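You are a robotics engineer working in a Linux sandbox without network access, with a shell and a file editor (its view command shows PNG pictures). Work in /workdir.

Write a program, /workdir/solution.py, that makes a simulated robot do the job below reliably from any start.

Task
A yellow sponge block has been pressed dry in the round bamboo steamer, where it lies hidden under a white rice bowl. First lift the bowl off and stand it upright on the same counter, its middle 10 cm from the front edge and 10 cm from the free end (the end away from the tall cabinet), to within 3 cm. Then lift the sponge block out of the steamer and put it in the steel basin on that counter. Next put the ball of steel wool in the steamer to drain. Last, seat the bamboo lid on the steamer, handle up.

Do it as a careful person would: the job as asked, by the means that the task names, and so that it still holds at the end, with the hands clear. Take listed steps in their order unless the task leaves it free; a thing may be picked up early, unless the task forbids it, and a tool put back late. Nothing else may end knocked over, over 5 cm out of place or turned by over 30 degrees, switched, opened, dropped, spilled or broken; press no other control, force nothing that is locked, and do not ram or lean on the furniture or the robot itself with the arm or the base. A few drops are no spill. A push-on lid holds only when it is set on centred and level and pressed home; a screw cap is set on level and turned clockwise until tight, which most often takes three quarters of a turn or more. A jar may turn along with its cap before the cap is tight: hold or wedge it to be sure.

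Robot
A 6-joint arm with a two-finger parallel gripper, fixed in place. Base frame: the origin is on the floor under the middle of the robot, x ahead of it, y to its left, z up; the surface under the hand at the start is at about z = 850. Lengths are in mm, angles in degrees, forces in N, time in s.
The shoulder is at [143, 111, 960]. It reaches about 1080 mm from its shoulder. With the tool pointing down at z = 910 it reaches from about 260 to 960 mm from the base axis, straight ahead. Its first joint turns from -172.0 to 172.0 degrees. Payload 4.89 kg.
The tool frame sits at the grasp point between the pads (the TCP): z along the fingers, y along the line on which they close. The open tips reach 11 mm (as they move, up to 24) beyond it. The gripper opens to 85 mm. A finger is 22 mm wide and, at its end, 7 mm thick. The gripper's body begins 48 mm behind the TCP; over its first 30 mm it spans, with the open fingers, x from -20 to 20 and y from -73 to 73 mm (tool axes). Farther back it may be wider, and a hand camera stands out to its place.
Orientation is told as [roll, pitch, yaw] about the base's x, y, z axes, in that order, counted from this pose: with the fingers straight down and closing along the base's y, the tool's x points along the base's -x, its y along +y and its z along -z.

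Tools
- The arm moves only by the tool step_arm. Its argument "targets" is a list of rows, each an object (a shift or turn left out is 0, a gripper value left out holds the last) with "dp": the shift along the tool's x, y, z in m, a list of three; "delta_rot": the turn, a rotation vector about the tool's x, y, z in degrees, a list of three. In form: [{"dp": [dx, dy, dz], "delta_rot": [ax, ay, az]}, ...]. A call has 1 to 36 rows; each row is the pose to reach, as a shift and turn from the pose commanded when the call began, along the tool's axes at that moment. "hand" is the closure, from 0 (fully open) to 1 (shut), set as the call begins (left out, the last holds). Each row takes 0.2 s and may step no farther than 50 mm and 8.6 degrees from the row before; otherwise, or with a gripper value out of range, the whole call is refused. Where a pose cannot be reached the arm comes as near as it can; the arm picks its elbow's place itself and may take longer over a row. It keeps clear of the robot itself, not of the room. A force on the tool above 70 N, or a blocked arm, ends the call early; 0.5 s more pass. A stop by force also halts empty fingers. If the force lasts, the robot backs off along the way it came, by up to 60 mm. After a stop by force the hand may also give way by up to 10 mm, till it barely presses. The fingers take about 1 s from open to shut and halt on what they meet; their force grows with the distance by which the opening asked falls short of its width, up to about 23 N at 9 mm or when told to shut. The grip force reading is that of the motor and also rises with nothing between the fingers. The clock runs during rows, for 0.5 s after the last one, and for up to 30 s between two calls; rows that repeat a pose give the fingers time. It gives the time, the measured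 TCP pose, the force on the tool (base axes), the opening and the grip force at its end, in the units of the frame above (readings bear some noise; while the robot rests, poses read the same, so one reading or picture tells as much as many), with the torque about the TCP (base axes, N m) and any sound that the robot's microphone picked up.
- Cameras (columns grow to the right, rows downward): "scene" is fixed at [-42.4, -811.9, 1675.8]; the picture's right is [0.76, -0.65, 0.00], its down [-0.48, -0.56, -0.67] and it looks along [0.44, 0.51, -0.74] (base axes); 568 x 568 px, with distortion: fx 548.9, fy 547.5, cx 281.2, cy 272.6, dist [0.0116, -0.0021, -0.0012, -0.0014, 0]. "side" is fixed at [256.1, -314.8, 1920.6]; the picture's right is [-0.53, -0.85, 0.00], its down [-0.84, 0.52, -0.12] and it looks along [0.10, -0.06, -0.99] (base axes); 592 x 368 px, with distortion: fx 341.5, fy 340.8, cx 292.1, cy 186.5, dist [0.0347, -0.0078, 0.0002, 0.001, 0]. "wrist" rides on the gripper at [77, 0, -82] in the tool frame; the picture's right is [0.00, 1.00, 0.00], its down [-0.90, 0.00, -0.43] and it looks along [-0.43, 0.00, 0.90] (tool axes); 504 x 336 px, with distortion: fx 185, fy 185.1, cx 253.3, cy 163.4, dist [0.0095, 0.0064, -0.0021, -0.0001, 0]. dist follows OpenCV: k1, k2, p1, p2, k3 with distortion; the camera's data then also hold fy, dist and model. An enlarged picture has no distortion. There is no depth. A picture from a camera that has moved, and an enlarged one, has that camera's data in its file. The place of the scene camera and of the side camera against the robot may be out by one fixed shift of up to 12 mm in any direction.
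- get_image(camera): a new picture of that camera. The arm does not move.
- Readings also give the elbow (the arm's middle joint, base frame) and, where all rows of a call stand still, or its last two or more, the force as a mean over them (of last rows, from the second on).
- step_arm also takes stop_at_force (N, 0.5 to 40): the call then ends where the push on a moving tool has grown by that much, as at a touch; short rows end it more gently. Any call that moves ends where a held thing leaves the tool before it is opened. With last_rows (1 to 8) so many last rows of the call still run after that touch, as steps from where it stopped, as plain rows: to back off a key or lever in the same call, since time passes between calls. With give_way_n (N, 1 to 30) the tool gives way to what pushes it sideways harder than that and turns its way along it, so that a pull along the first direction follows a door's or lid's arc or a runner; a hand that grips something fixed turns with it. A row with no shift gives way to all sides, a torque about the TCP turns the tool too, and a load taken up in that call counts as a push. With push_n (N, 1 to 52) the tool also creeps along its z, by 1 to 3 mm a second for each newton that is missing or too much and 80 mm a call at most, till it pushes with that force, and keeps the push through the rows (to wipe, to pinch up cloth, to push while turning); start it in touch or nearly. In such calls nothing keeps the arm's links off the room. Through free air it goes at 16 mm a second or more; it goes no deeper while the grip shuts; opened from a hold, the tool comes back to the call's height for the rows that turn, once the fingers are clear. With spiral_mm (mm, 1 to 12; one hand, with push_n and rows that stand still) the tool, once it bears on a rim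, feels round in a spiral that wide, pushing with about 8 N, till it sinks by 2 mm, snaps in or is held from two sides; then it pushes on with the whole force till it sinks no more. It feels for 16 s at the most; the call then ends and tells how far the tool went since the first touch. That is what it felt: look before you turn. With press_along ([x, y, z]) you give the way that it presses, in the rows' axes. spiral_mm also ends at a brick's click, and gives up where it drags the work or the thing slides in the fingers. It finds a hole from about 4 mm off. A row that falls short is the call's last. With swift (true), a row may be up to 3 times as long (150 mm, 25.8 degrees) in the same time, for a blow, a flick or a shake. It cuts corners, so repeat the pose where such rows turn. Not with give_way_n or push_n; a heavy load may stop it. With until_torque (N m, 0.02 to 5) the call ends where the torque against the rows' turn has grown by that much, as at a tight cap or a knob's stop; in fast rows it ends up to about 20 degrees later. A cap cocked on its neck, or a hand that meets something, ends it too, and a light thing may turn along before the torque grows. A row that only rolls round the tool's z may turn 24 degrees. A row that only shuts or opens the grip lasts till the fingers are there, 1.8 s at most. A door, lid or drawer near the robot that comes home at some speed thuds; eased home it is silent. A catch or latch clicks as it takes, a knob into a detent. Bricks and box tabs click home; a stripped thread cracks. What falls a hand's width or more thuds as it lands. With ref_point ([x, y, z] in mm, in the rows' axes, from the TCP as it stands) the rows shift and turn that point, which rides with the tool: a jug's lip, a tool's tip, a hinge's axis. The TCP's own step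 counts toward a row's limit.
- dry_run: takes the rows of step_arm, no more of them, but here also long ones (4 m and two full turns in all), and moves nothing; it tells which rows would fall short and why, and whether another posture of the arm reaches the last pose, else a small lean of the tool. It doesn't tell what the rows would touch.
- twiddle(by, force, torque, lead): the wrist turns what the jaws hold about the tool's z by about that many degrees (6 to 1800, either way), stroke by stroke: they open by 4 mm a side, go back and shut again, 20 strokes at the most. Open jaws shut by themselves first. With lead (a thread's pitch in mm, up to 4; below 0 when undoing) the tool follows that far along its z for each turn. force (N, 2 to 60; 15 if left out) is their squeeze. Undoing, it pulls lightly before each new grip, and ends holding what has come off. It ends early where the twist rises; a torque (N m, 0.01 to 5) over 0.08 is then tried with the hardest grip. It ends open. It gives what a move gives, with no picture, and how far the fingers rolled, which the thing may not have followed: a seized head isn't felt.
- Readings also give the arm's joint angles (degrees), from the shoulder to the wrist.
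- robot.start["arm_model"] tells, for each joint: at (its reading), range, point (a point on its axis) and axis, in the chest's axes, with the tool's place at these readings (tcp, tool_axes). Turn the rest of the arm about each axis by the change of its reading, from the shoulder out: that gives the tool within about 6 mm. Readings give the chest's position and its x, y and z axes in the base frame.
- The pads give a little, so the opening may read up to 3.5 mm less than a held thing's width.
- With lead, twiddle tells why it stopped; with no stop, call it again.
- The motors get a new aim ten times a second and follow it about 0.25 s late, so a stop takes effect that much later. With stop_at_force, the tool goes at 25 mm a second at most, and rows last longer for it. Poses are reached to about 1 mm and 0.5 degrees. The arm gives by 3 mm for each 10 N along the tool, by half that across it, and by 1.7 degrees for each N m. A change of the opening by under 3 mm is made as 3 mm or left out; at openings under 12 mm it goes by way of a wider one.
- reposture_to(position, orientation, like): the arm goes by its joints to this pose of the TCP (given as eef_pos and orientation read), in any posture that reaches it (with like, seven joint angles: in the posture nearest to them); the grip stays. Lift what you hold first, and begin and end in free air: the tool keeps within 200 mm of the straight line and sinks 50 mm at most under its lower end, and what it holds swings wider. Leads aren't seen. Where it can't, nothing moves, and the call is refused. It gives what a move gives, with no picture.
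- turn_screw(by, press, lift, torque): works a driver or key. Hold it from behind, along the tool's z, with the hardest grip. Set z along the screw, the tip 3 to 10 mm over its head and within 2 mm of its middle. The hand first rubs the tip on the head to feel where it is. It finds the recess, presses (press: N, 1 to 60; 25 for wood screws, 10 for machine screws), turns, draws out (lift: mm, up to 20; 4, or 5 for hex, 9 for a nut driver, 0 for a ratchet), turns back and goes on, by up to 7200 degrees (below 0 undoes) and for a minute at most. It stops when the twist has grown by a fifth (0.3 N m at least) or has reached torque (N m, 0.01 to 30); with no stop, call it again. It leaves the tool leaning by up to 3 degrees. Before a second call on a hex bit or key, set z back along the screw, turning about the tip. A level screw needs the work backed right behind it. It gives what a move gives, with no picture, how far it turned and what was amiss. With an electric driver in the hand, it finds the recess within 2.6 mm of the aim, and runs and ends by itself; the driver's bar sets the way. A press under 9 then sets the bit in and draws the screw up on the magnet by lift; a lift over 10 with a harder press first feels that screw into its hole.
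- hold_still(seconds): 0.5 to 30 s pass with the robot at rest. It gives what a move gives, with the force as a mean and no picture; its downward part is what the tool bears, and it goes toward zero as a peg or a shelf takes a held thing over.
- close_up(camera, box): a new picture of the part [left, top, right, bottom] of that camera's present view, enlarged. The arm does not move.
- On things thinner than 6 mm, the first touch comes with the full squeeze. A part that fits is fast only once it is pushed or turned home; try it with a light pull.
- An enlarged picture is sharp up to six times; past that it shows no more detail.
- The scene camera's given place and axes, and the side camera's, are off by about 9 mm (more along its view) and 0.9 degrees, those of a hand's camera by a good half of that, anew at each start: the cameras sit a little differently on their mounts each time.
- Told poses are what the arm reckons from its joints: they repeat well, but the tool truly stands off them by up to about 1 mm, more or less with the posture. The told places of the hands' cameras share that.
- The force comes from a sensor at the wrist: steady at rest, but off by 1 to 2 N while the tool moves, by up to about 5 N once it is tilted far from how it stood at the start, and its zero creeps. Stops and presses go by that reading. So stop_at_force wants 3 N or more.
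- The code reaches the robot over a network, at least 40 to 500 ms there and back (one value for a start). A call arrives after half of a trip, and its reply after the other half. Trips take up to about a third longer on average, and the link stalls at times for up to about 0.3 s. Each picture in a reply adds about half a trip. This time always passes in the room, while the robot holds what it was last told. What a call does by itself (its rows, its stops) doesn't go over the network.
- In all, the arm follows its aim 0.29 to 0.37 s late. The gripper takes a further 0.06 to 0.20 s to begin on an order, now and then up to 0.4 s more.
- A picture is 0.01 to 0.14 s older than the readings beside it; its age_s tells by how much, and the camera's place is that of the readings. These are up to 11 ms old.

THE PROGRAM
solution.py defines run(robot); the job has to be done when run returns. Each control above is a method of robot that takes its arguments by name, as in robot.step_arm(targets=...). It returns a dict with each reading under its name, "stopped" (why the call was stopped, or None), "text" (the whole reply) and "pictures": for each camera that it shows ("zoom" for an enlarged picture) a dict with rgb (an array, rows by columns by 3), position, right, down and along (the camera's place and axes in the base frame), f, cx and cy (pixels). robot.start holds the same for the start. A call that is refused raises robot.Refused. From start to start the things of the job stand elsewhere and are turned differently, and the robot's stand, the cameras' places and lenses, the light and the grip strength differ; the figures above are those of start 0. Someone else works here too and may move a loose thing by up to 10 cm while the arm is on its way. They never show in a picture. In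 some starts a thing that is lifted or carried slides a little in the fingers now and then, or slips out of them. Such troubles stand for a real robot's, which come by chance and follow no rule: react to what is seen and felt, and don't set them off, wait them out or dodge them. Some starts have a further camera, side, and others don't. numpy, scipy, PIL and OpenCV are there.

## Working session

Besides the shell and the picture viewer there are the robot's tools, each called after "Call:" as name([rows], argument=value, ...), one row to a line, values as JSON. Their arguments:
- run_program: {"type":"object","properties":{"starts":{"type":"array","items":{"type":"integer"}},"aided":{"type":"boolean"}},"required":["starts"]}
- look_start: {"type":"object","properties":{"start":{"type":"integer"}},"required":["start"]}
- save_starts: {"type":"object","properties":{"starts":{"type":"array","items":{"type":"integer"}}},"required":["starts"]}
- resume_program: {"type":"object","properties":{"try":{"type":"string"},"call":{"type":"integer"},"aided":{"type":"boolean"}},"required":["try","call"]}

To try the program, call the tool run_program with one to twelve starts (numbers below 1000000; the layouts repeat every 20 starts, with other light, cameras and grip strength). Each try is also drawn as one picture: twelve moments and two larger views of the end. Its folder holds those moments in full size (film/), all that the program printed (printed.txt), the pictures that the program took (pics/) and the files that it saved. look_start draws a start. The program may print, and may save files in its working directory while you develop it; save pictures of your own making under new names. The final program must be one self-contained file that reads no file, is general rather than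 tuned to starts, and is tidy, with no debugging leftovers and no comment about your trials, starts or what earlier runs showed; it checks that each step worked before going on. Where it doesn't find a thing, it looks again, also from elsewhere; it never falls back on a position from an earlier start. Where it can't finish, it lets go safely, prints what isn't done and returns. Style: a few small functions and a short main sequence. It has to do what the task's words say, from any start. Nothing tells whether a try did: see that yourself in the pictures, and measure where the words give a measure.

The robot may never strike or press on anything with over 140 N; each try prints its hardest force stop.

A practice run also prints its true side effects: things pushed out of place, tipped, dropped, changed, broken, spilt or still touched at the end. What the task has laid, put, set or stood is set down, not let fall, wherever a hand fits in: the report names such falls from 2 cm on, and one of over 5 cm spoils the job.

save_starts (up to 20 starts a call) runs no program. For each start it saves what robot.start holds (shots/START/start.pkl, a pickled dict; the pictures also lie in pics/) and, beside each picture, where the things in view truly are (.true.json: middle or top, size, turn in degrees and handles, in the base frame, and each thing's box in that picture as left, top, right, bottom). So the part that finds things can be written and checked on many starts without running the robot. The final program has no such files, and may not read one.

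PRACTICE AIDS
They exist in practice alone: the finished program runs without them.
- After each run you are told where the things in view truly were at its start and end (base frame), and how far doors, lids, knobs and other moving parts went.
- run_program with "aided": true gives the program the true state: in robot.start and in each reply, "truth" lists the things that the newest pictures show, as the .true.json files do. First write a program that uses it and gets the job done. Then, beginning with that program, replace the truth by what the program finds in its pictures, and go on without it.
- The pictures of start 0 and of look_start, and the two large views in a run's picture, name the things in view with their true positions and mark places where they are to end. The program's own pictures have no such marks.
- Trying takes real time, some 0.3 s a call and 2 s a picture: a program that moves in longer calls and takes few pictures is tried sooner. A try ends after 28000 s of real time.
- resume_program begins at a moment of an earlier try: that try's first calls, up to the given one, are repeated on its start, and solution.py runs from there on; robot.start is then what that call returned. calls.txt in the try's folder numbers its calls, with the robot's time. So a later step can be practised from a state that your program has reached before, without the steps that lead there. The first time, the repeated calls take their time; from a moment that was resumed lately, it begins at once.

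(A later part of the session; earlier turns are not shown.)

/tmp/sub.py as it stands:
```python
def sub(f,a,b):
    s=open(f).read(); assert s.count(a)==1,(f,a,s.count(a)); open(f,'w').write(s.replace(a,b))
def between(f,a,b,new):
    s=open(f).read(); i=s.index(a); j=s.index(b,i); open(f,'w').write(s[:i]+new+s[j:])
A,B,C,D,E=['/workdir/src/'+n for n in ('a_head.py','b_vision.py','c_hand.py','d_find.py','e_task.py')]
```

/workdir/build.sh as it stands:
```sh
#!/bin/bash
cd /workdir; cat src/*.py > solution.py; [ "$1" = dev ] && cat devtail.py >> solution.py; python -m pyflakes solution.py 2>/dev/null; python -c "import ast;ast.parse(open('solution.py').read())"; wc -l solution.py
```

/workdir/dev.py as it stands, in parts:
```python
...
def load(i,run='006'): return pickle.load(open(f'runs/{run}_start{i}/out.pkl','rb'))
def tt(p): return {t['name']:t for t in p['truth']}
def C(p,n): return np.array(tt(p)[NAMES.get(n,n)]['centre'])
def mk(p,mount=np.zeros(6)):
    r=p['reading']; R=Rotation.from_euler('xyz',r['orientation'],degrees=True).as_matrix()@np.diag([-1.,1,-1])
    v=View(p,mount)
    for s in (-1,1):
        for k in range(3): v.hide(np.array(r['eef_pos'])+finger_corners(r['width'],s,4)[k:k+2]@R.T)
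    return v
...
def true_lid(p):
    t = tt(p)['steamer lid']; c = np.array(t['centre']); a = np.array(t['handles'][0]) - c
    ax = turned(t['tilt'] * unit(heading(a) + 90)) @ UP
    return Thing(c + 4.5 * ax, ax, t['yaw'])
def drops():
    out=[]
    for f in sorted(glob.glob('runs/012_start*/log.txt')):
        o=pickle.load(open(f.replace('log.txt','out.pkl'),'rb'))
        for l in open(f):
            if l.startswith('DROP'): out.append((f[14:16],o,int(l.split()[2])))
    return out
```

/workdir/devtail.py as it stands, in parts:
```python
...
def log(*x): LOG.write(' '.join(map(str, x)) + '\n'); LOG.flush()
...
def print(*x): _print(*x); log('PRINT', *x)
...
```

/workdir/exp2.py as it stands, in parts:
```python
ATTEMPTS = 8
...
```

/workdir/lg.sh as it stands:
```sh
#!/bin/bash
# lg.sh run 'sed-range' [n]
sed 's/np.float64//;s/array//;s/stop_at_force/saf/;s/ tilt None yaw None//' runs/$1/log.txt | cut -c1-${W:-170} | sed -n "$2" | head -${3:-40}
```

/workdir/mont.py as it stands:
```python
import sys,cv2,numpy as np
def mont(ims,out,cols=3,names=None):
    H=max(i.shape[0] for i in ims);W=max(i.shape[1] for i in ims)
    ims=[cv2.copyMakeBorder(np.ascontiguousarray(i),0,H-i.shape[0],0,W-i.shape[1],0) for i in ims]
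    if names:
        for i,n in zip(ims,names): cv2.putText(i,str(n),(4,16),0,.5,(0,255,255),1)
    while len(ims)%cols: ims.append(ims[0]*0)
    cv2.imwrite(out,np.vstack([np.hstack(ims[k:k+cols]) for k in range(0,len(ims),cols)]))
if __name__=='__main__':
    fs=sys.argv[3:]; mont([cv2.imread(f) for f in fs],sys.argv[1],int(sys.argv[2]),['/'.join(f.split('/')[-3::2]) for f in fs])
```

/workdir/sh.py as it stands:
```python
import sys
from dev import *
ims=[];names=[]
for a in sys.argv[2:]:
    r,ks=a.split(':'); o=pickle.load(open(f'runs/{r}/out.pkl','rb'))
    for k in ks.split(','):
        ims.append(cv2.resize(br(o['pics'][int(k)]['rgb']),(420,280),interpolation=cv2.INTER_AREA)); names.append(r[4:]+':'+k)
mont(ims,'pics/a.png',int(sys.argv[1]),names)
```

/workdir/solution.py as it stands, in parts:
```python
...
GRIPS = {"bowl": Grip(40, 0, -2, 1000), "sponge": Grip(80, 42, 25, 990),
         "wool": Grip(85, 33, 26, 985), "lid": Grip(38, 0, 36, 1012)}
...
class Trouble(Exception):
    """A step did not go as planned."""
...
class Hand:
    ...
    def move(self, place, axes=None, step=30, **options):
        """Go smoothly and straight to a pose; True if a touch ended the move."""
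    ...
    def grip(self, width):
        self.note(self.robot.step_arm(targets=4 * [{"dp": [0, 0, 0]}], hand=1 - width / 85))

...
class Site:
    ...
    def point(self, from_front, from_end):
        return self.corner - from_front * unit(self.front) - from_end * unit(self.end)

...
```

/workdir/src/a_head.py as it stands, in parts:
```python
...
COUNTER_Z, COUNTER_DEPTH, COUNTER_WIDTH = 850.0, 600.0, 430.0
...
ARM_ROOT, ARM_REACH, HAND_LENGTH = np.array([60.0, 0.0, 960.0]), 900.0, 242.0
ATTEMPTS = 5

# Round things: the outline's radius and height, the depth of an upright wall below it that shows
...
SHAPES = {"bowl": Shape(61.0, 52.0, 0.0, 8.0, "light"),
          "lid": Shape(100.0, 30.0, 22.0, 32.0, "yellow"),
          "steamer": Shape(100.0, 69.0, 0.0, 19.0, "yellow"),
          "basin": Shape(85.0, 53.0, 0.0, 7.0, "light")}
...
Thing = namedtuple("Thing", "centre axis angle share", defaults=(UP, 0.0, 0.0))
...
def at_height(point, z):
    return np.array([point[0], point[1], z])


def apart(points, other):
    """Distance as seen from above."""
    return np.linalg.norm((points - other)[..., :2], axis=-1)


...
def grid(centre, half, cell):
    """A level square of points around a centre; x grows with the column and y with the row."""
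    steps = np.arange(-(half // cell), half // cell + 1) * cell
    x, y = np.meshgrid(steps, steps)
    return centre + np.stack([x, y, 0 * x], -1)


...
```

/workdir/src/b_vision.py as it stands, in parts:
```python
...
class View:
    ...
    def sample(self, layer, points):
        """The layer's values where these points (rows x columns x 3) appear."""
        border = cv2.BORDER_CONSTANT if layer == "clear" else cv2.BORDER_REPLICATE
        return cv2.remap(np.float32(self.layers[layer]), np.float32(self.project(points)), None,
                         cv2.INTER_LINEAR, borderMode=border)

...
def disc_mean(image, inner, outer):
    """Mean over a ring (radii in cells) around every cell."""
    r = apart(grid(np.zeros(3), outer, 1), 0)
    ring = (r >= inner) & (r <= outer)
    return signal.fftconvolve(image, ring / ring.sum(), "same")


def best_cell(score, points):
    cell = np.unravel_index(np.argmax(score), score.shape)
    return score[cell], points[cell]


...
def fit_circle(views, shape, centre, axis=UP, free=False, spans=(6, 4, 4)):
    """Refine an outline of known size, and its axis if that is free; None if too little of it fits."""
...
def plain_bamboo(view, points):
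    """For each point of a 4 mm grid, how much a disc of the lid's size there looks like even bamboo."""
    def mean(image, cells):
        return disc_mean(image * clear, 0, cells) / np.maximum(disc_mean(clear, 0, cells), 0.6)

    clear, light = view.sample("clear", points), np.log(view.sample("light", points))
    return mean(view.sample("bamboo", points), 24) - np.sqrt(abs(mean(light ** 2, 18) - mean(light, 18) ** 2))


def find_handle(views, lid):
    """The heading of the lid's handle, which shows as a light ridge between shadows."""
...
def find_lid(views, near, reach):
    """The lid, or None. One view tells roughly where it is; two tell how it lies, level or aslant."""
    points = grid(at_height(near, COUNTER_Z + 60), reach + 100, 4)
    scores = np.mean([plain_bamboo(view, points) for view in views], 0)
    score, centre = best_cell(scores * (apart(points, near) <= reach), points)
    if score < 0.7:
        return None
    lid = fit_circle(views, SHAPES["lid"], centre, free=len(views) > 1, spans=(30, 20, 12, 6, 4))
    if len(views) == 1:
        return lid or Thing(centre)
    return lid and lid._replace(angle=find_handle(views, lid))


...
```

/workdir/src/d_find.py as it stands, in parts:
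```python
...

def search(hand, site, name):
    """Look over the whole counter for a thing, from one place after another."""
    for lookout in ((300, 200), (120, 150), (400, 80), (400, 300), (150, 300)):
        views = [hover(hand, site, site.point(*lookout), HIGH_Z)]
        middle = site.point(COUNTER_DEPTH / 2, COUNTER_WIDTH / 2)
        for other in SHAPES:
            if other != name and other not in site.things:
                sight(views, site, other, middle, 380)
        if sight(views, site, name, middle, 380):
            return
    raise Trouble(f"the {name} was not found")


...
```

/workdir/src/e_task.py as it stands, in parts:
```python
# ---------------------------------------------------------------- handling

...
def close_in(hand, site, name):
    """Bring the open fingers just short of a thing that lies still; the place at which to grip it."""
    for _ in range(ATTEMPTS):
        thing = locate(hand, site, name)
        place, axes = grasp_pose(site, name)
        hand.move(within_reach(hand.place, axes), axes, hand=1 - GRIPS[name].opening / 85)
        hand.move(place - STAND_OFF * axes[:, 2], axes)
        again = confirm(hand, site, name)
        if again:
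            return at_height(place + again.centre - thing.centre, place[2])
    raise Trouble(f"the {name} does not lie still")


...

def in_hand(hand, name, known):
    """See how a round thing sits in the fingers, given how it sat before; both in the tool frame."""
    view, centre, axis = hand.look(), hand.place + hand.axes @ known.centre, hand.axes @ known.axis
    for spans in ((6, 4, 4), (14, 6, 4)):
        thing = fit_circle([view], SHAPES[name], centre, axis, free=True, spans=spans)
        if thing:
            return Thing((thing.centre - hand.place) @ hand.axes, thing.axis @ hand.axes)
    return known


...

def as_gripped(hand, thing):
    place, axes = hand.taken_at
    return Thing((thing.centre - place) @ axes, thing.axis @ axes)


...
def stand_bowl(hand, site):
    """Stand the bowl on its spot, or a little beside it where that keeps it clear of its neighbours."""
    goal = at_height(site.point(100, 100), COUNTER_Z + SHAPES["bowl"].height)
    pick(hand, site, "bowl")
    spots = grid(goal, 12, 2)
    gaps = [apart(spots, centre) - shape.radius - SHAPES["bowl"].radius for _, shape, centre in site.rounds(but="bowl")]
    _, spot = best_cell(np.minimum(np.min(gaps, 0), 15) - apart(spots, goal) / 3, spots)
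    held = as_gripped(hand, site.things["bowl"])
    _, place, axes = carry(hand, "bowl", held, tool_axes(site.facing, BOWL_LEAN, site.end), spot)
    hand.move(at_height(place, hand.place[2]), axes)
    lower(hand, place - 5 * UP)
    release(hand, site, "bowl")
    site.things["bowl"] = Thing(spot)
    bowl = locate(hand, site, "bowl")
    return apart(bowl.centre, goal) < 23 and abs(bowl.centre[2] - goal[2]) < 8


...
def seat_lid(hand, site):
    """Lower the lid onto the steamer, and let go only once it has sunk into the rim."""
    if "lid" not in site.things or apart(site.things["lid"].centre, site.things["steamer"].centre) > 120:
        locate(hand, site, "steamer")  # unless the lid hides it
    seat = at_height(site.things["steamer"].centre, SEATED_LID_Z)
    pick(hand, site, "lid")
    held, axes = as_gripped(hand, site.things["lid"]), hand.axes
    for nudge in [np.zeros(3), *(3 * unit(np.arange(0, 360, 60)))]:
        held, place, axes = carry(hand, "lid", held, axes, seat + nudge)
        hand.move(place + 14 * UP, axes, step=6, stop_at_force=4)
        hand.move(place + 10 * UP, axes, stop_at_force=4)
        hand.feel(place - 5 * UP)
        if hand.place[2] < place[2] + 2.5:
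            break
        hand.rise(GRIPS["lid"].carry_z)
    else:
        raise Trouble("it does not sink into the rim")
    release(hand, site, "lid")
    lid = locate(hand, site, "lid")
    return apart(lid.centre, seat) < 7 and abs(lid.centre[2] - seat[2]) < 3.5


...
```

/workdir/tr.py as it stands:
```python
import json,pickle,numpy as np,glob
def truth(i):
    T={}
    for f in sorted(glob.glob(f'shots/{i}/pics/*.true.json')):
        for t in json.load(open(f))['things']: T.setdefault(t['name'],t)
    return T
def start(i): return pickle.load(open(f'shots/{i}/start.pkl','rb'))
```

Call:
run_program(starts=[47,48,54,55,46,59], aided=true)

```text
start 47: the program ran to its end; ended at 379 s after 175 calls; force stops 0; side effects: none; picture: runs/013_start47/film.png
truly, at the start (base frame, mm): white rice bowl middle [424.0, -368.0, 924.0], turned 135.0 degrees; top of the drawer unit top [441.0, -578.0, 850.0], turned 135.0 degrees; sponge middle [424.0, -368.0, 882.0]; steel basin middle [407.0, -687.0, 877.0], turned 42.0 degrees; steel scourer middle [482.0, -851.0, 865.0]; bamboo steamer middle [424.0, -368.0, 886.0], turned 135.0 degrees; steamer lid middle [650.0, -595.0, 876.0], turned 135.0 degrees; kettle lid middle [746.0, -259.0, 1065.0], turned to -0.0 degrees (shut 0.0, open 82.0); kettle switch middle [641.0, -227.0, 888.0], turned to 0.0 degrees (shut 0.0, open 14.0); kettle middle [726.0, -278.0, 964.0], turned -135.0 degrees; kettle base middle [748.0, -256.0, 861.0], turned -135.0 degrees
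truly, at the end (base frame, mm): white rice bowl middle [223.0, -515.0, 877.0], turned 135.0 degrees; top of the drawer unit top [441.0, -578.0, 850.0], turned 135.0 degrees; sponge middle [406.0, -688.0, 872.0]; steel basin middle [407.0, -687.0, 877.0], turned 42.0 degrees; steel scourer middle [414.0, -361.0, 881.0]; bamboo steamer middle [421.0, -364.0, 886.0], turned 135.0 degrees; steamer lid middle [421.0, -365.0, 939.0], turned 116.0 degrees; kettle lid middle [746.0, -259.0, 1065.0], turned to -0.0 degrees (shut 0.0, open 82.0); kettle switch middle [641.0, -227.0, 888.0], turned to 0.0 degrees (shut 0.0, open 14.0); kettle middle [726.0, -278.0, 964.0], turned -135.0 degrees; top drawer unit drawer middle [390.0, -524.0, 741.0], slid to 0.0 (shut 0.0, open 495.0); kettle base middle [748.0, -256.0, 861.0], turned -135.0 degrees
truly, parts that move: kettle lid turns from 0 (shut) to 82 (open) degrees: -0 at the start, -0 to -0 on the way, -0 at the end; kettle switch turns from 0 (shut) to 14 (open) degrees: 0 at the start, 0 to 0 on the way, 0 at the end; top drawer unit drawer slides from 0 (shut) to 495 (open) mm: 0 at the start, 0 to 0 on the way, 0 at the end; second drawer unit drawer slides from 0 (shut) to 495 (open) mm: 0 at the start, 0 to 0 on the way, 0 at the end
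Trouble with the lid: practice drop at 194.
Trouble with the lid: it is no longer between the fingers.
Trouble with the lid: practice drop at 93.
Trouble with the lid: practice drop at 10.
All four steps are done.

start 48: the program ran to its end; ended at 929 s after 460 calls; force stops 0; side effects: steamer lid was dropped, not set down; picture: runs/013_start48/film.png
truly, at the start (base frame, mm): white rice bowl middle [411.0, -310.0, 924.0], turned 135.0 degrees; top of the drawer unit top [441.0, -507.0, 850.0], turned 135.0 degrees; sponge middle [411.0, -310.0, 882.0]; steel basin middle [401.0, -629.0, 877.0], turned -72.0 degrees; steel scourer middle [598.0, -733.0, 865.0]; bamboo steamer middle [411.0, -310.0, 886.0], turned 135.0 degrees; steamer lid middle [606.0, -476.0, 876.0], turned 132.0 degrees; kettle lid middle [746.0, -188.0, 1065.0], turned to -0.0 degrees (shut 0.0, open 82.0); kettle switch middle [641.0, -156.0, 888.0], turned to 0.0 degrees (shut 0.0, open 14.0); kettle middle [726.0, -208.0, 964.0], turned -135.0 degrees; kettle base middle [748.0, -185.0, 861.0], turned -135.0 degrees
truly, at the end (base frame, mm): white rice bowl middle [222.0, -447.0, 877.0], turned 136.0 degrees; top of the drawer unit top [441.0, -507.0, 850.0], turned 135.0 degrees; sponge middle [401.0, -630.0, 871.0]; steel basin middle [401.0, -629.0, 877.0], turned -72.0 degrees; steel scourer middle [396.0, -297.0, 881.0]; bamboo steamer middle [409.0, -309.0, 886.0], turned 135.0 degrees; steamer lid middle [557.0, -452.0, 876.0], turned 138.0 degrees; kettle base plug middle [875.0, -494.0, 1100.0], turned -135.0 degrees; kettle lid middle [746.0, -188.0, 1065.0], turned to -0.0 degrees (shut 0.0, open 82.0); kettle middle [726.0, -208.0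, 964.0], turned -135.0 degrees; kettle base cord middle [853.0, -422.0, 906.0]; kettle switch middle [641.0, -156.0, 888.0], turned to 0.0 degrees (shut 0.0, open 14.0)
truly, parts that move: kettle lid turns from 0 (shut) to 82 (open) degrees: -0 at the start, -0 to -0 on the way, -0 at the end; kettle switch turns from 0 (shut) to 14 (open) degrees: 0 at the start, 0 to 0 on the way, 0 at the end; top drawer unit drawer slides from 0 (shut) to 495 (open) mm: 0 at the start, 0 to 0 on the way, 0 at the end; second drawer unit drawer slides from 0 (shut) to 495 (open) mm: 0 at the start, 0 to 0 on the way, 0 at the end; third drawer unit drawer slides from 0 (shut) to 495 (open) mm: 0 at the start, 0 to 0 on the way, 0 at the end
Trouble with the lid: practice drop at 175.
Trouble with the lid: the lid was not seen clearly.
Trouble with the lid: the lid was not seen clearly.
Trouble with the lid: the lid was not seen clearly.
Trouble with the lid: the lid was not seen clearly.
Trouble with the lid: the lid was not seen clearly.
Trouble with the lid: the lid was not seen clearly.
Trouble with the lid: the lid was not seen clearly.
Stopped: the lid could not be put in its place. Not done: lid.

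start 54: the program ran to its end; ended at 326 s after 158 calls; force stops 0; side effects: none; picture: runs/013_start54/film.png
truly, at the start (base frame, mm): white rice bowl middle [451.0, -380.0, 924.0], turned 135.0 degrees; top of the drawer unit top [476.0, -542.0, 850.0], turned 135.0 degrees; sponge middle [451.0, -380.0, 882.0]; steel basin middle [430.0, -628.0, 877.0], turned 135.0 degrees; steel scourer middle [606.0, -784.0, 865.0]; bamboo steamer middle [451.0, -380.0, 886.0], turned 135.0 degrees; steamer lid middle [713.0, -600.0, 876.0], turned 43.0 degrees; top drawer unit drawer middle [425.0, -489.0, 741.0], slid to 0.0 (shut 0.0, open 495.0); kettle lid middle [781.0, -223.0, 1065.0], turned to -0.0 degrees (shut 0.0, open 82.0); kettle switch middle [676.0, -192.0, 888.0], turned to 0.0 degrees (shut 0.0, open 14.0)
truly, at the end (base frame, mm): white rice bowl middle [268.0, -473.0, 877.0], turned 137.0 degrees; top of the drawer unit top [476.0, -542.0, 850.0], turned 135.0 degrees; sponge middle [430.0, -628.0, 871.0]; steel basin middle [429.0, -628.0, 877.0], turned 135.0 degrees; steel scourer middle [440.0, -371.0, 881.0]; bamboo steamer middle [450.0, -379.0, 886.0], turned 135.0 degrees; steamer lid middle [450.0, -379.0, 939.0], turned 46.0 degrees; kettle lid middle [781.0, -223.0, 1065.0], turned to -0.0 degrees (shut 0.0, open 82.0); kettle switch middle [676.0, -192.0, 888.0], turned to 0.0 degrees (shut 0.0, open 14.0); kettle middle [761.0, -243.0, 964.0], turned -135.0 degrees; top drawer unit drawer middle [425.0, -489.0, 741.0], slid to 0.0 (shut 0.0, open 495.0)
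truly, parts that move: top drawer unit drawer slides from 0 (shut) to 495 (open) mm: 0 at the start, 0 to 0 on the way, 0 at the end; kettle lid turns from 0 (shut) to 82 (open) degrees: -0 at the start, -0 to -0 on the way, -0 at the end; kettle switch turns from 0 (shut) to 14 (open) degrees: 0 at the start, 0 to 0 on the way, 0 at the end; second drawer unit drawer slides from 0 (shut) to 495 (open) mm: 0 at the start, 0 to 0 on the way, 0 at the end
Trouble with the lid: practice drop at 153.
Trouble with the lid: practice drop at 128.
Trouble with the lid: practice drop at 84.
All four steps are done.

start 55: the program ran to its end; ended at 310 s after 155 calls; force stops 0; side effects: none; picture: runs/013_start55/film.png
truly, at the start (base frame, mm): white rice bowl middle [452.0, -269.0, 924.0], turned 135.0 degrees; top of the drawer unit top [476.0, -472.0, 850.0], turned 135.0 degrees; sponge middle [452.0, -269.0, 882.0]; steel basin middle [412.0, -543.0, 877.0], turned 134.0 degrees; steel scourer middle [495.0, -735.0, 865.0]; bamboo steamer middle [452.0, -269.0, 886.0], turned 135.0 degrees; steamer lid middle [667.0, -472.0, 876.0], turned 128.0 degrees; kettle lid middle [781.0, -153.0, 1065.0], turned to -0.0 degrees (shut 0.0, open 82.0); kettle switch middle [676.0, -121.0, 888.0], turned to 0.0 degrees (shut 0.0, open 14.0)
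truly, at the end (base frame, mm): white rice bowl middle [257.0, -410.0, 877.0], turned 136.0 degrees; top of the drawer unit top [476.0, -472.0, 850.0], turned 135.0 degrees; sponge middle [412.0, -544.0, 872.0]; steel basin middle [412.0, -543.0, 877.0], turned 134.0 degrees; steel scourer middle [450.0, -269.0, 881.0]; bamboo steamer middle [451.0, -268.0, 886.0], turned 135.0 degrees; steamer lid middle [450.0, -268.0, 939.0], turned 142.0 degrees; kettle lid middle [781.0, -153.0, 1065.0], turned to -0.0 degrees (shut 0.0, open 82.0); kettle switch middle [676.0, -121.0, 888.0], turned to 0.0 degrees (shut 0.0, open 14.0); kettle middle [761.0, -172.0, 964.0], turned -135.0 degrees; top drawer unit drawer middle [425.0, -418.0, 741.0], slid to 0.0 (shut 0.0, open 495.0); kettle base middle [783.0, -150.0, 861.0], turned -135.0 degrees
truly, parts that move: kettle lid turns from 0 (shut) to 82 (open) degrees: -0 at the start, -0 to -0 on the way, -0 at the end; kettle switch turns from 0 (shut) to 14 (open) degrees: 0 at the start, 0 to 0 on the way, 0 at the end; top drawer unit drawer slides from 0 (shut) to 495 (open) mm: 0 at the start, 0 to 0 on the way, 0 at the end; second drawer unit drawer slides from 0 (shut) to 495 (open) mm: 0 at the start, 0 to 0 on the way, 0 at the end; third drawer unit drawer slides from 0 (shut) to 495 (open) mm: 0 at the start, 0 to 0 on the way, 0 at the end
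Trouble with the lid: practice drop at 171.
Trouble with the lid: practice drop at 115.
Trouble with the lid: practice drop at 48.
All four steps are done.

start 46: the program ran to its end; ended at 328 s after 155 calls; force stops 0; side effects: none; picture: runs/013_start46/film.png
truly, at the start (base frame, mm): white rice bowl middle [426.0, -355.0, 924.0], turned 135.0 degrees; top of the drawer unit top [441.0, -507.0, 850.0], turned 135.0 degrees; sponge middle [426.0, -355.0, 882.0]; steel basin middle [387.0, -662.0, 877.0], turned 48.0 degrees; steel scourer middle [566.0, -714.0, 865.0]; bamboo steamer middle [426.0, -355.0, 886.0], turned 135.0 degrees; steamer lid middle [652.0, -581.0, 876.0], turned 135.0 degrees
truly, at the end (base frame, mm): white rice bowl middle [220.0, -444.0, 877.0], turned 135.0 degrees; top of the drawer unit top [441.0, -507.0, 850.0], turned 135.0 degrees; sponge middle [387.0, -662.0, 871.0]; steel basin middle [387.0, -662.0, 877.0], turned 48.0 degrees; steel scourer middle [421.0, -349.0, 881.0]; bamboo steamer middle [425.0, -354.0, 886.0], turned 135.0 degrees; steamer lid middle [424.0, -354.0, 939.0], turned 132.0 degrees; kettle lid middle [746.0, -188.0, 1065.0], turned to -0.0 degrees (shut 0.0, open 82.0); kettle switch middle [641.0, -156.0, 888.0], turned to 0.0 degrees (shut 0.0, open 14.0); kettle middle [726.0, -208.0, 964.0], turned -135.0 degrees; top drawer unit drawer middle [390.0, -453.0, 741.0], slid to 0.0 (shut 0.0, open 495.0)
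truly, parts that move: kettle lid turns from 0 (shut) to 82 (open) degrees: -0 at the start, -0 to -0 on the way, -0 at the end; kettle switch turns from 0 (shut) to 14 (open) degrees: 0 at the start, 0 to 0 on the way, 0 at the end; top drawer unit drawer slides from 0 (shut) to 495 (open) mm: 0 at the start, 0 to 0 on the way, 0 at the end; second drawer unit drawer slides from 0 (shut) to 495 (open) mm: 0 at the start, 0 to 0 on the way, 0 at the end; third drawer unit drawer slides from 0 (shut) to 495 (open) mm: 0 at the start, 0 to 0 on the way, 0 at the end
Trouble with the lid: practice drop at 157.
Trouble with the lid: practice drop at 117.
Trouble with the lid: practice drop at 51.
All four steps are done.

start 59: the program ran to its end; ended at 337 s after 153 calls; force stops 0; side effects: none; picture: runs/013_start59/film.png
truly, at the start (base frame, mm): white rice bowl middle [378.0, -378.0, 924.0], turned 135.0 degrees; top of the drawer unit top [441.0, -578.0, 850.0], turned 135.0 degrees; sponge middle [378.0, -378.0, 882.0]; steel basin middle [339.0, -660.0, 877.0], turned 68.0 degrees; steel scourer middle [689.0, -709.0, 865.0]; bamboo steamer middle [378.0, -378.0, 886.0], turned 135.0 degrees; steamer lid middle [553.0, -537.0, 876.0], turned -54.0 degrees
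truly, at the end (base frame, mm): white rice bowl middle [221.0, -515.0, 877.0], turned 135.0 degrees; top of the drawer unit top [441.0, -578.0, 850.0], turned 135.0 degrees; sponge middle [340.0, -660.0, 871.0]; steel basin middle [339.0, -660.0, 877.0], turned 68.0 degrees; steel scourer middle [367.0, -365.0, 881.0]; bamboo steamer middle [376.0, -376.0, 886.0], turned 135.0 degrees; steamer lid middle [375.0, -376.0, 939.0], turned -42.0 degrees; kettle switch middle [641.0, -227.0, 888.0], turned to 0.0 degrees (shut 0.0, open 14.0); kettle lid middle [746.0, -259.0, 1065.0], turned to -0.0 degrees (shut 0.0, open 82.0); top drawer unit drawer middle [390.0, -524.0, 741.0], slid to 0.0 (shut 0.0, open 495.0); kettle middle [726.0, -278.0, 964.0], turned -135.0 degrees
truly, parts that move: kettle lid turns from 0 (shut) to 82 (open) degrees: -0 at the start, -0 to -0 on the way, -0 at the end; kettle switch turns from 0 (shut) to 14 (open) degrees: 0 at the start, 0 to 0 on the way, 0 at the end; top drawer unit drawer slides from 0 (shut) to 495 (open) mm: 0 at the start, 0 to 0 on the way, 0 at the end; second drawer unit drawer slides from 0 (shut) to 495 (open) mm: 0 at the start, 0 to 0 on the way, 0 at the end; third drawer unit drawer slides from 0 (shut) to 495 (open) mm: 0 at the start, 0 to 0 on the way, 0 at the end
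Trouble with the lid: practice drop at 166.
Trouble with the lid: practice drop at 134.
Trouble with the lid: practice drop at 38.
All four steps are done.
```

```bash
cd /workdir && ./lg.sh 013_start48 '/practice drop/,$p' 30 | grep -v " step \| hold " ; echo; ./lg.sh 013_start54 '/survey/,/grasp sponge/p' 70 | sed -n '12,46p' | grep -v "PIC"
```

```text
PRINT Trouble with the lid: practice drop at 175.
93 PIC 28 wrist seat_lid/locate
    sight lid 110 None 
    sight steamer 130 [ 408.8 -308.8  919.2] t0.0 a0 s0.84 err [-0.2  0.2] true [409.0, -309.0, 886.0] tilt 0 yaw 135.0
95 PIC 29 wrist seat_lid/pick/close_in/locate
97 PIC 30 wrist seat_lid/pick/close_in/locate
    sight lid 130 None 
99 PIC 31 wrist seat_lid/pick/close_in/locate/search
    sight lid 380 [ 560.6 -452.   873.6] t0.0 a0 s0.67 err [ 3.6 -0. ] true [557.0, -452.0, 876.0] tilt 0 yaw 138.0
101 PIC 32 wrist seat_lid/pick/close_in/locate
103 PIC 33 wrist seat_lid/pick/close_in/locate
    sight lid 130 None 
105 PIC 34 wrist seat_lid/pick/close_in/locate/search
    sight lid 380 [ 559.5 -451.7  874.1] t0.0 a0 s0.64 err [2.5 0.3] true [557.0, -452.0, 876.0] tilt 0 yaw 138.0
107 PIC 35 wrist seat_lid/pick/close_in/locate
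109 PIC 36 wrist seat_lid/pick/close_in/locate
    sight lid 130 None 

12 t22 step 8  [467.4, -549.7, 1229.5] [-0.2, 0.2, -45.3] F [-0.1, -0.1, 0.2] [0.01, 0.0, 0.01] w 85.2 0.1 j7 -19.4  
    sight lid 380 [ 714.9 -600.6  876.9] t0.0 a0 s0.58 err [ 1.9 -0.6] true [713.0, -600.0, 876.0] tilt 0 yaw 43.0
    sight basin 380 [ 426.5 -623.6  903. ] t0.0 a0 s0.00 err [-3.5  4.4] true [430.0, -628.0, 877.0] tilt 0 yaw 135.0
14 t25 step 9  [446.6, -382.5, 1070.6] [0.0, -0.1, -45.3] F [0.4, -0.4, 0.2] [0.06, 0.05, 0.01] w 85.2 0.0 j7 -13.7  
    sight steamer 110 [ 451.2 -380.3  918.6] t0.0 a0 s0.84 err [ 0.2 -0.3] true [451.0, -380.0, 886.0] tilt 0 yaw 135.0
    sight bowl 130 [ 451.1 -380.2  949. ] t0.0 a0 s1.00 err [ 0.1 -0.2] true [451.0, -380.0, 924.0] tilt 0 yaw 135.0
    grasp bowl [ 410.2 -420.7  947. ] lean 21 yaw -45 clear 9
16 t27 step 5 {'hand': 0.53} [446.6, -382.8, 1070.6] [21.2, 0.0, -45.2] F [0.0, -1.3, -0.3] [0.18, -0.02, 0.06] w 40.4 0.0 j7 -24.2  
17 t29 step 5  [391.6, -438.1, 1012.0] [21.2, 0.0, -45.2] F [0.0, -1.1, -0.2] [0.14, -0.01, 0.06] w 40.4 0.2 j7 -31.9  
    sight bowl 120 [ 451.  -380.5  949.7] t0.0 a0 s0.72 err [-0.  -0.5] true [451.0, -380.0, 924.0] tilt 0 yaw 135.0
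19 t35 step 25 {'saf': 4} [409.8, -421.1, 946.9] [21.1, 0.0, -45.2] F [-0.2, -1.6, -0.1] [0.2, -0.06, 0.06] w 40.4 0.2 j7 -29.5  
20 t37 step 4 {'hand': 1.0} [409.8, -421.1, 946.8] [21.1, 0.0, -45.2] F [-0.2, -1.3, 0.2] [0.12, -0.05, 0.03] w 5.2 34.3 j7 -29.5  
21 t39 step 5  [410.0, -421.3, 1000.4] [21.0, 0.0, -45.2] F [-0.1, -0.8, -2.0] [0.06, 0.02, 0.03] w 5.2 34.2 j7 -29.4  
22 t42 step 12  [215.3, -518.6, 1000.1] [21.0, 0.0, -45.2] F [-0.2, -0.9, -1.7] [0.06, 0.02, 0.02] w 5.2 34.0 j7 -50.8  
    in_hand bowl  [ 0.  54.5 20. ] tilt 1.5 err [-0.5  0.4] true [257.0, -478.0, 976.0] tilt 1 yaw 138.0
24 t44 step 3  [214.8, -519.6, 999.3] [20.7, 1.3, -45.2] F [0.3, -0.9, -1.8] [0.08, 0.08, 0.05] w 5.2 34.4 j7 -50.0  
    in_hand bowl  [ 2.5 44.7  8.3] tilt 2.9 err [-11.1  -7.4] true [256.0, -479.0, 975.0] tilt 0 yaw 138.0
26 t45 step 3  [225.9, -511.6, 999.5] [19.9, -1.7, -45.5] F [-0.3, -1.2, -1.8] [0.09, -0.01, 0.04] w 5.2 34.6 j7 -49.8  
27 t51 step 36 {'saf': 4} [225.5, -511.9, 902.5] [20.0, -1.6, -45.5] F [0.0, -0.7, -1.3] [0.06, 0.03, 0.03] w 5.2 33.6 j7 -49.8 stopped in row 28: the force on the tool c
28 t54 step 4 {'hand': 0.53} [225.5, -511.9, 902.6] [20.0, -1.6, -45.5] F [-0.1, -1.0, -0.1] [0.14, -0.03, 0.04] w 40.0 0.0 j7 -49.8  
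29 t56 step 6  [207.6, -527.5, 968.0] [19.9, -1.6, -45.5] F [-0.4, -0.5, -0.8] [0.09, -0.1, -0.01] w 40.0 0.0 j7 -51.5  
30 t58 step 8  [207.6, -527.2, 1070.2] [19.9, -1.6, -45.5] F [-0.1, -0.8, -0.7] [0.13, -0.06, 0.02] w 40.0 0.1 j7 -51.5  
31 t60 step 5  [255.9, -478.5, 1070.7] [-0.1, 0.0, -45.2] F [0.1, -0.4, 0.2] [0.05, 0.02, -0.01] w 40.0 0.0 j7 -37.5  
    sight bowl 130 [ 267.9 -472.9  901.2] t0.0 a0 s0.98 err [-0.1  0.1] true [268.0, -473.0, 877.0] tilt 0 yaw 137.0
33 t62 step 9  [445.4, -382.8, 1069.7] [0.2, 0.1, -45.3] F [-0.1, -0.5, 0.2] [0.08, -0.02, 0.01] w 40.0 0.0 j7 -13.9  
    sight steamer 110 [ 451.1 -380.3  918.8] t0.0 a0 s0.82 err [ 0.1 -0.3] true [451.0, -380.0, 886.0] tilt 0 yaw 135.0
    sight sponge 130 [ 449.5 -380.   869. ] t0.0 a135 s0.00 err [-1.5 -0. ] true [451.0, -380.0, 882.0]
    grasp sponge [ 449.5 -380.   894. ] lean 0 yaw -45 clear 16
```

```bash
cd /workdir && python - <<'EOF'
from dev import *
o=load(48,'013'); P=o['pics']
for k in (29,32,35):
    V=[mk(P[k+j],o['mount']) for j in (0,1)]; T=true_lid(P[k]); near=np.array(P[k]['reading']['eef_pos'])
    points = grid(at_height(near, COUNTER_Z + 60), 230, 4)
    scores = np.mean([plain_bamboo(view, points) for view in V], 0)
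    sc,c=best_cell(scores * (apart(points, near) <= 130), points); print(round(sc,2),c,T.centre,[round(plain_bamboo(v,points).max(),2) for v in V])
    print(fit_circle(V, SHAPES["lid"], c, free=True, spans=(30, 20, 12, 6, 4)))
EOF
python sh.py 3 013_start48:32,33 013_start54:8,9,10,11
```

```text
0.66 [ 563.7 -460.9  910. ] [ 557.  -452.   880.5] [np.float64(0.66), np.float64(0.68)]
Thing(centre=array([ 556.8, -452.9,  879.2]), axis=array([ 0., -0.,  1.]), angle=0.0, share=np.float64(0.8055555555555556))
0.67 [ 560.3 -459.6  910. ] [ 557.  -452.   880.5] [np.float64(0.67), np.float64(0.68)]
Thing(centre=array([ 557. , -453. ,  879.1]), axis=array([ 0., -0.,  1.]), angle=0.0, share=np.float64(0.75))
0.67 [ 563.3 -459.9  910. ] [ 557.  -452.   880.5] [np.float64(0.67), np.float64(0.68)]
Thing(centre=array([ 556.6, -452.6,  878.9]), axis=array([ 0., -0.,  1.]), angle=0.0, share=np.float64(0.8111111111111111))
```

View /workdir/pics/a.png

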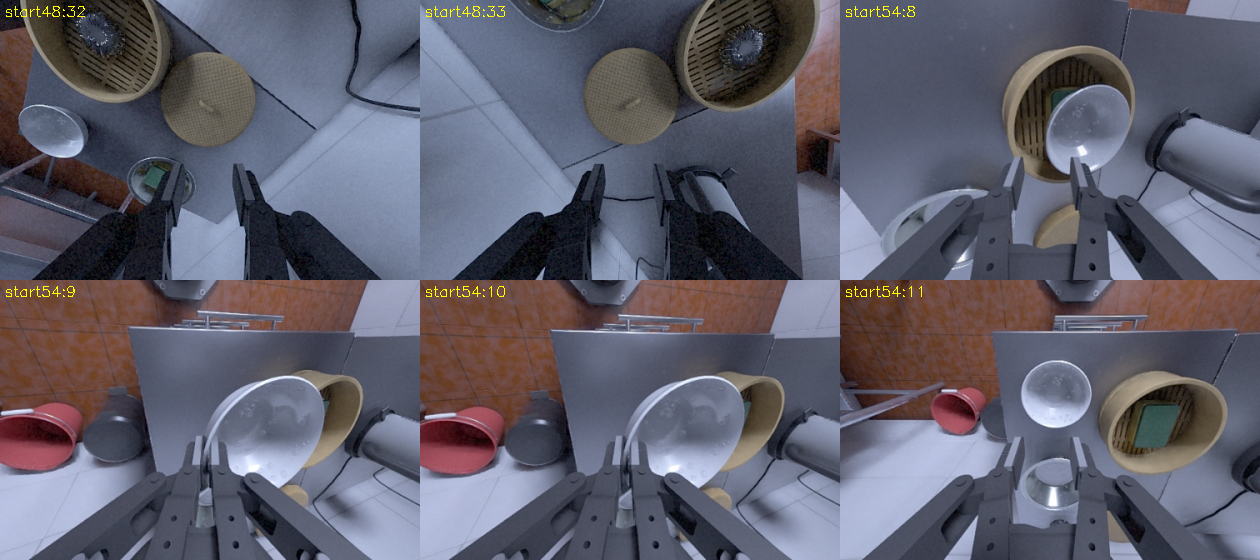

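```bash
cd /workdir && python - <<'EOF'
from dev import *
def pb(view, points, a, b):
    def mean(image, cells): return disc_mean(image * clear, 0, cells) / np.maximum(disc_mean(clear, 0, cells), 0.6)
    clear, light = view.sample("clear", points), np.log(view.sample("light", points))
    return mean(view.sample("bamboo", points), a) - np.sqrt(abs(mean(light ** 2, b) - mean(light, b) ** 2))
cfg=[(60,24,18),(50,22,18),(45,22,20),(45,21,21)]
R={c:([],[],[]) for c in cfg}
for f in sorted(glob.glob('runs/01[0-3]_start*/out.pkl')):
    o=pickle.load(open(f,'rb'))
    for k,p in enumerate(o['pics'][:70]):
        if p['rgb'].shape[0]!=336 or k<5 or p['reading']['eef_pos'][2]<1100: continue
        T=tt(p)
        if 'steamer lid' not in T: continue
        v=mk(p,o['mount']); L=true_lid(p).centre
        for c in cfg:
            pts=grid(at_height(L,850+c[0]),170,4)
            if v.sample('clear',pts)[apart(pts,L)<100].mean()>0.8:
                s,x=best_cell(pb(v,pts,*c[1:])*(apart(pts,L)<70),pts); R[c][0].append(s); R[c][2].append(apart(x,L))
            if 'bamboo steamer' in T and apart(L,C(p,'steamer'))>220:
                pts=grid(at_height(C(p,'steamer'),850+c[0]),170,4); R[c][1].append(best_cell(pb(v,pts,*c[1:])*(apart(pts,C(p,'steamer'))<50),pts)[0])
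for c in cfg: print(c,len(R[c][0]),'lid',np.percentile(R[c][0],[0,1,5,50]).round(2).tolist(),'steamer',np.percentile(R[c][1],[50,90,99,100]).round(2).tolist(),'err',np.percentile(R[c][2],[50,90,99,100]).round().tolist())
EOF
grep -h "in_hand bowl" runs/01[1-3]_*/log.txt | sed 's/  */ /g;s/\[ /[/g' | awk '{print $4}' | sort -n | awk '{printf "%s ",$1}'; echo;  grep -h "in_hand lid" runs/01[1-3]_*/log.txt | sed 's/  */ /g;s/\[ /[/g' | awk '{print $4}' | sort -n | awk '{printf "%s ",$1}'; grep -c FAILED runs/01[1-3]_*/log.txt | grep -v ":0"
```

```text
(60, 24, 18) 291 lid [0.66, 0.67, 0.68, 0.86] steamer [0.07, 0.56, 0.68, 0.69] err [17.0, 32.0, 43.0, 66.0]
(50, 22, 18) 299 lid [0.65, 0.77, 0.79, 0.89] steamer [-0.0, 0.65, 0.73, 0.73] err [14.0, 34.0, 47.0, 69.0]
(45, 22, 20) 303 lid [0.63, 0.64, 0.77, 0.89] steamer [-0.0, 0.6, 0.67, 0.68] err [11.0, 34.0, 48.0, 52.0]
(45, 21, 21) 303 lid [0.64, 0.65, 0.77, 0.89] steamer [-0.0, 0.58, 0.65, 0.66] err [13.0, 35.0, 52.0, 56.0]
44.7 53.7 53.8 54.5 54.5 54.5 54.5 54.5 54.5 54.6 54.6 54.7 54.7 54.7 54.8 54.8 54.8 54.8 54.9 54.9 54.9 54.9 55. 55.1 55.1 55.2 55.2 55.3 55.3 55.3 55.3 55.3 55.3 55.4 55.5 55.5 55.6 55.6 55.6 55.7 55.7 55.8 55.9 56.1 
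-0.7 -0.6 -0.5 -0.4 -0.4 -0.2 -0.2 -0.1 -0.1 0. 0. 0. 0.2 0.2 0.2 0.2 0.2 0.3 0.6 0.6 0.7 0.7 0.8 0.8 0.8 0.9 1. 1.1 1.1 1.2 1.2 1.4 
```

```bash
cd /workdir && python - <<'EOF'
exec(open('/tmp/sub.py').read())
sub(B,'mean(view.sample("bamboo", points), 24) - np.sqrt(abs(mean(light ** 2, 18) - mean(light, 18) ** 2))','mean(view.sample("bamboo", points), 22) - np.sqrt(abs(mean(light ** 2, 20) - mean(light, 20) ** 2))')
sub(B,'COUNTER_Z + 60), reach + 100, 4)','COUNTER_Z + 45), reach + 100, 4)')
sub(B,'if score < 0.7:','if score < 0.55:')
between(D,'def search','        views = [hover','''def search(hand, site, name, first=0):
    """Look over the whole counter for a thing, from one place after another."""
    for lookout in np.roll(LOOKOUTS, -first, 0):
''')
sub(D,'''    for _ in range(ATTEMPTS):
        if name not in site.things:
            search(hand, site, name)''','''    for attempt in range(ATTEMPTS):
        if name not in site.things:
            search(hand, site, name, attempt)''')
sub(A,'ATTEMPTS = 5\n','LOOKOUTS = [(300, 200), (120, 150), (400, 80), (400, 300), (150, 300)]  # from the front edge and free end\nATTEMPTS = 5\n')
sub(E,'''        if thing:
            return Thing((thing.centre - hand.place) @ hand.axes, thing.axis @ hand.axes)
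''','''        held = thing and in_tool_frame(thing, hand.place, hand.axes)
        if held and abs(held.centre[1] - known.centre[1]) < 4:  # nothing slides across the pads
            return held
''')
between(E,'def as_gripped','# ------','')
sub(E,'def in_hand(','''def in_tool_frame(thing, place, axes):
    return Thing((thing.centre - place) @ axes, thing.axis @ axes)


def in_hand(''')
sub(E,'as_gripped(hand, site.things["bowl"])','in_tool_frame(site.things["bowl"], *hand.taken_at)')
sub(E,'as_gripped(hand, site.things["lid"])','in_tool_frame(site.things["lid"], *hand.taken_at)')
EOF
./build.sh dev && python - <<'EOF'
from dev import *
E=[]
for s,o,k in drops():
    P=o['pics']
    if k+5>len(P): continue
    T=true_lid(P[k]); near=np.array(P[k]['reading']['eef_pos'])
    for js in ((1,3),(1,2),(2,3)):
        th=find_lid([mk(P[k+j],o['mount']) for j in js],near,130)
        E.append((round(float(np.linalg.norm(th.centre-T.centre)),1),round(float(th.share),2),s,k) if th else (999,0,s,k))
print(sorted(E)[-6:])
EOF
```

```text
852 solution.py
[(2.3, 0.64, '41', 64), (2.3, 0.71, '41', 64), (2.3, 0.92, '50', 34), (11.3, 0.4, '41', 96), (15.0, 0.36, '48', 60), (23.7, 0.36, '48', 52)]
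```

```bash
cd /workdir && python - <<'EOF'
exec(open('/tmp/sub.py').read())
between(B,'    points = grid(at_height(near, COUNTER_Z + 45), reach + 100, 4)','def find_sponge','''    found, both = [], len(views) > 1
    for height in (35, 65, 95):
        points = grid(at_height(near, COUNTER_Z + height), reach + 100, 4)
        scores = np.mean([plain_bamboo(view, points) for view in views], 0)
        score, centre = best_cell(scores * (apart(points, near) <= reach), points)
        if score > 0.55:
            found.append(fit_circle(views, SHAPES["lid"], centre, free=both, spans=(30, 20, 12, 6, 4)) or Thing(centre))
    lid = max(found, key=lambda thing: thing.share, default=None)
    if lid and both:
        return lid._replace(angle=find_handle(views, lid)) if lid.share > 0.45 else None
    return lid


''')
EOF
./build.sh dev && python - <<'EOF'
from dev import *
import time
E=[];F=[]
for s,o,k in drops():
    P=o['pics']
    if k+5>len(P): continue
    T=true_lid(P[k]); near=np.array(P[k]['reading']['eef_pos'])
    for js in ((1,3),(1,2),(2,3)):
        t=time.time(); th=find_lid([mk(P[k+j],o['mount']) for j in js],near,130); t=time.time()-t
        E.append((round(float(np.linalg.norm(th.centre-T.centre)),1),round(float(th.share),2),s,k) if th else (999,0,s,k))
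    th=find_lid([mk(P[k+4],o['mount'])],near,380); F.append(round(apart(th.centre,T.centre)) if th else 999)
print(sorted(E)[-6:],min(e[1] for e in E),t,sorted(F))
# single views of the flat lid, as the wool's neighbour
G=[]
for f in sorted(glob.glob('runs/01[013]_start*/out.pkl')):
    o=pickle.load(open(f,'rb'))
    for k,p in enumerate(o['pics'][:24]):
        if p['rgb'].shape[0]!=336 or k<5 or p['where'][-1] not in ('locate','search') or 'steamer lid' not in tt(p): continue
        L=true_lid(p).centre; high=p['where'][-1]=='search'
        if not high and apart(L,np.array(p['reading']['eef_pos']))>210: continue
        th=find_lid([mk(p,o['mount'])],L+[9,-7,0],380 if high else 110)
        G.append((round(float(np.linalg.norm(th.centre-L)),1) if th else -1,round(float(th.share),2) if th else 0,high,f[5:16],k))
print(len(G),sum(g[0]<0 for g in G),np.percentile([g[0] for g in G if g[0]>=0],[50,75,90]),sorted(G)[-12:])
EOF
```

```text
854 solution.py
[(2.0, 0.78, '41', 28), (2.2, 0.75, '41', 112), (2.2, 0.78, '41', 112), (2.3, 0.64, '41', 64), (2.3, 0.72, '41', 64), (2.3, 0.93, '50', 34)] 0.56 0.22385334968566895 [0, 1, 1, 2, 2, 2, 2, 2, 2, 2, 3, 3, 3, 3, 3, 4, 5, 6, 6, 7, 7, 12, 24, 27]
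71 0 [4.7 5.9 6.6] [(6.2, 0.71, True, '013_start55', 6), (6.3, 0.62, True, '010_start44', 6), (6.4, 0.56, True, '010_start35', 9), (6.4, 0.73, True, '013_start55', 17), (6.6, 0.54, True, '010_start43', 6), (6.8, 0.66, True, '010_start40', 19), (7.3, 0.59, True, '011_start48', 6), (8.1, 0.62, True, '011_start52', 6), (8.8, 0.49, True, '010_start41', 6), (9.7, 0.48, True, '011_start52', 17), (14.7, 0.47, True, '010_start34', 6), (15.6, 0.48, True, '010_start45', 19)]
```

```bash
cd /workdir && cat > exp3.py <<'EOF'

_pick = pick; DROPS = set()
def pick(hand, site, name):
    _pick(hand, site, name)
    if name not in DROPS and name != 'lid':
        DROPS.add(name)
        rng = np.random.default_rng(int(abs(hand.place[0] * 1000)))
        to = dict(bowl=site.point(100, 45), sponge=site.things['basin'].centre, wool=site.things['steamer'].centre)[name]
        s = rng.uniform(0, 1) if name != 'bowl' else rng.choice([0, 0.08, 0.8, 1.0])
        hand.move(at_height(hand.place + s * (to - hand.place), hand.place[2])); hand.grip(GRIPS[name].opening); hand.grip(GRIPS[name].opening)
        raise Trouble(f'practice drop at {s:.2f}')
EOF
./build.sh dev && cat exp3.py >> solution.py
```

```text
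854 solution.py
```

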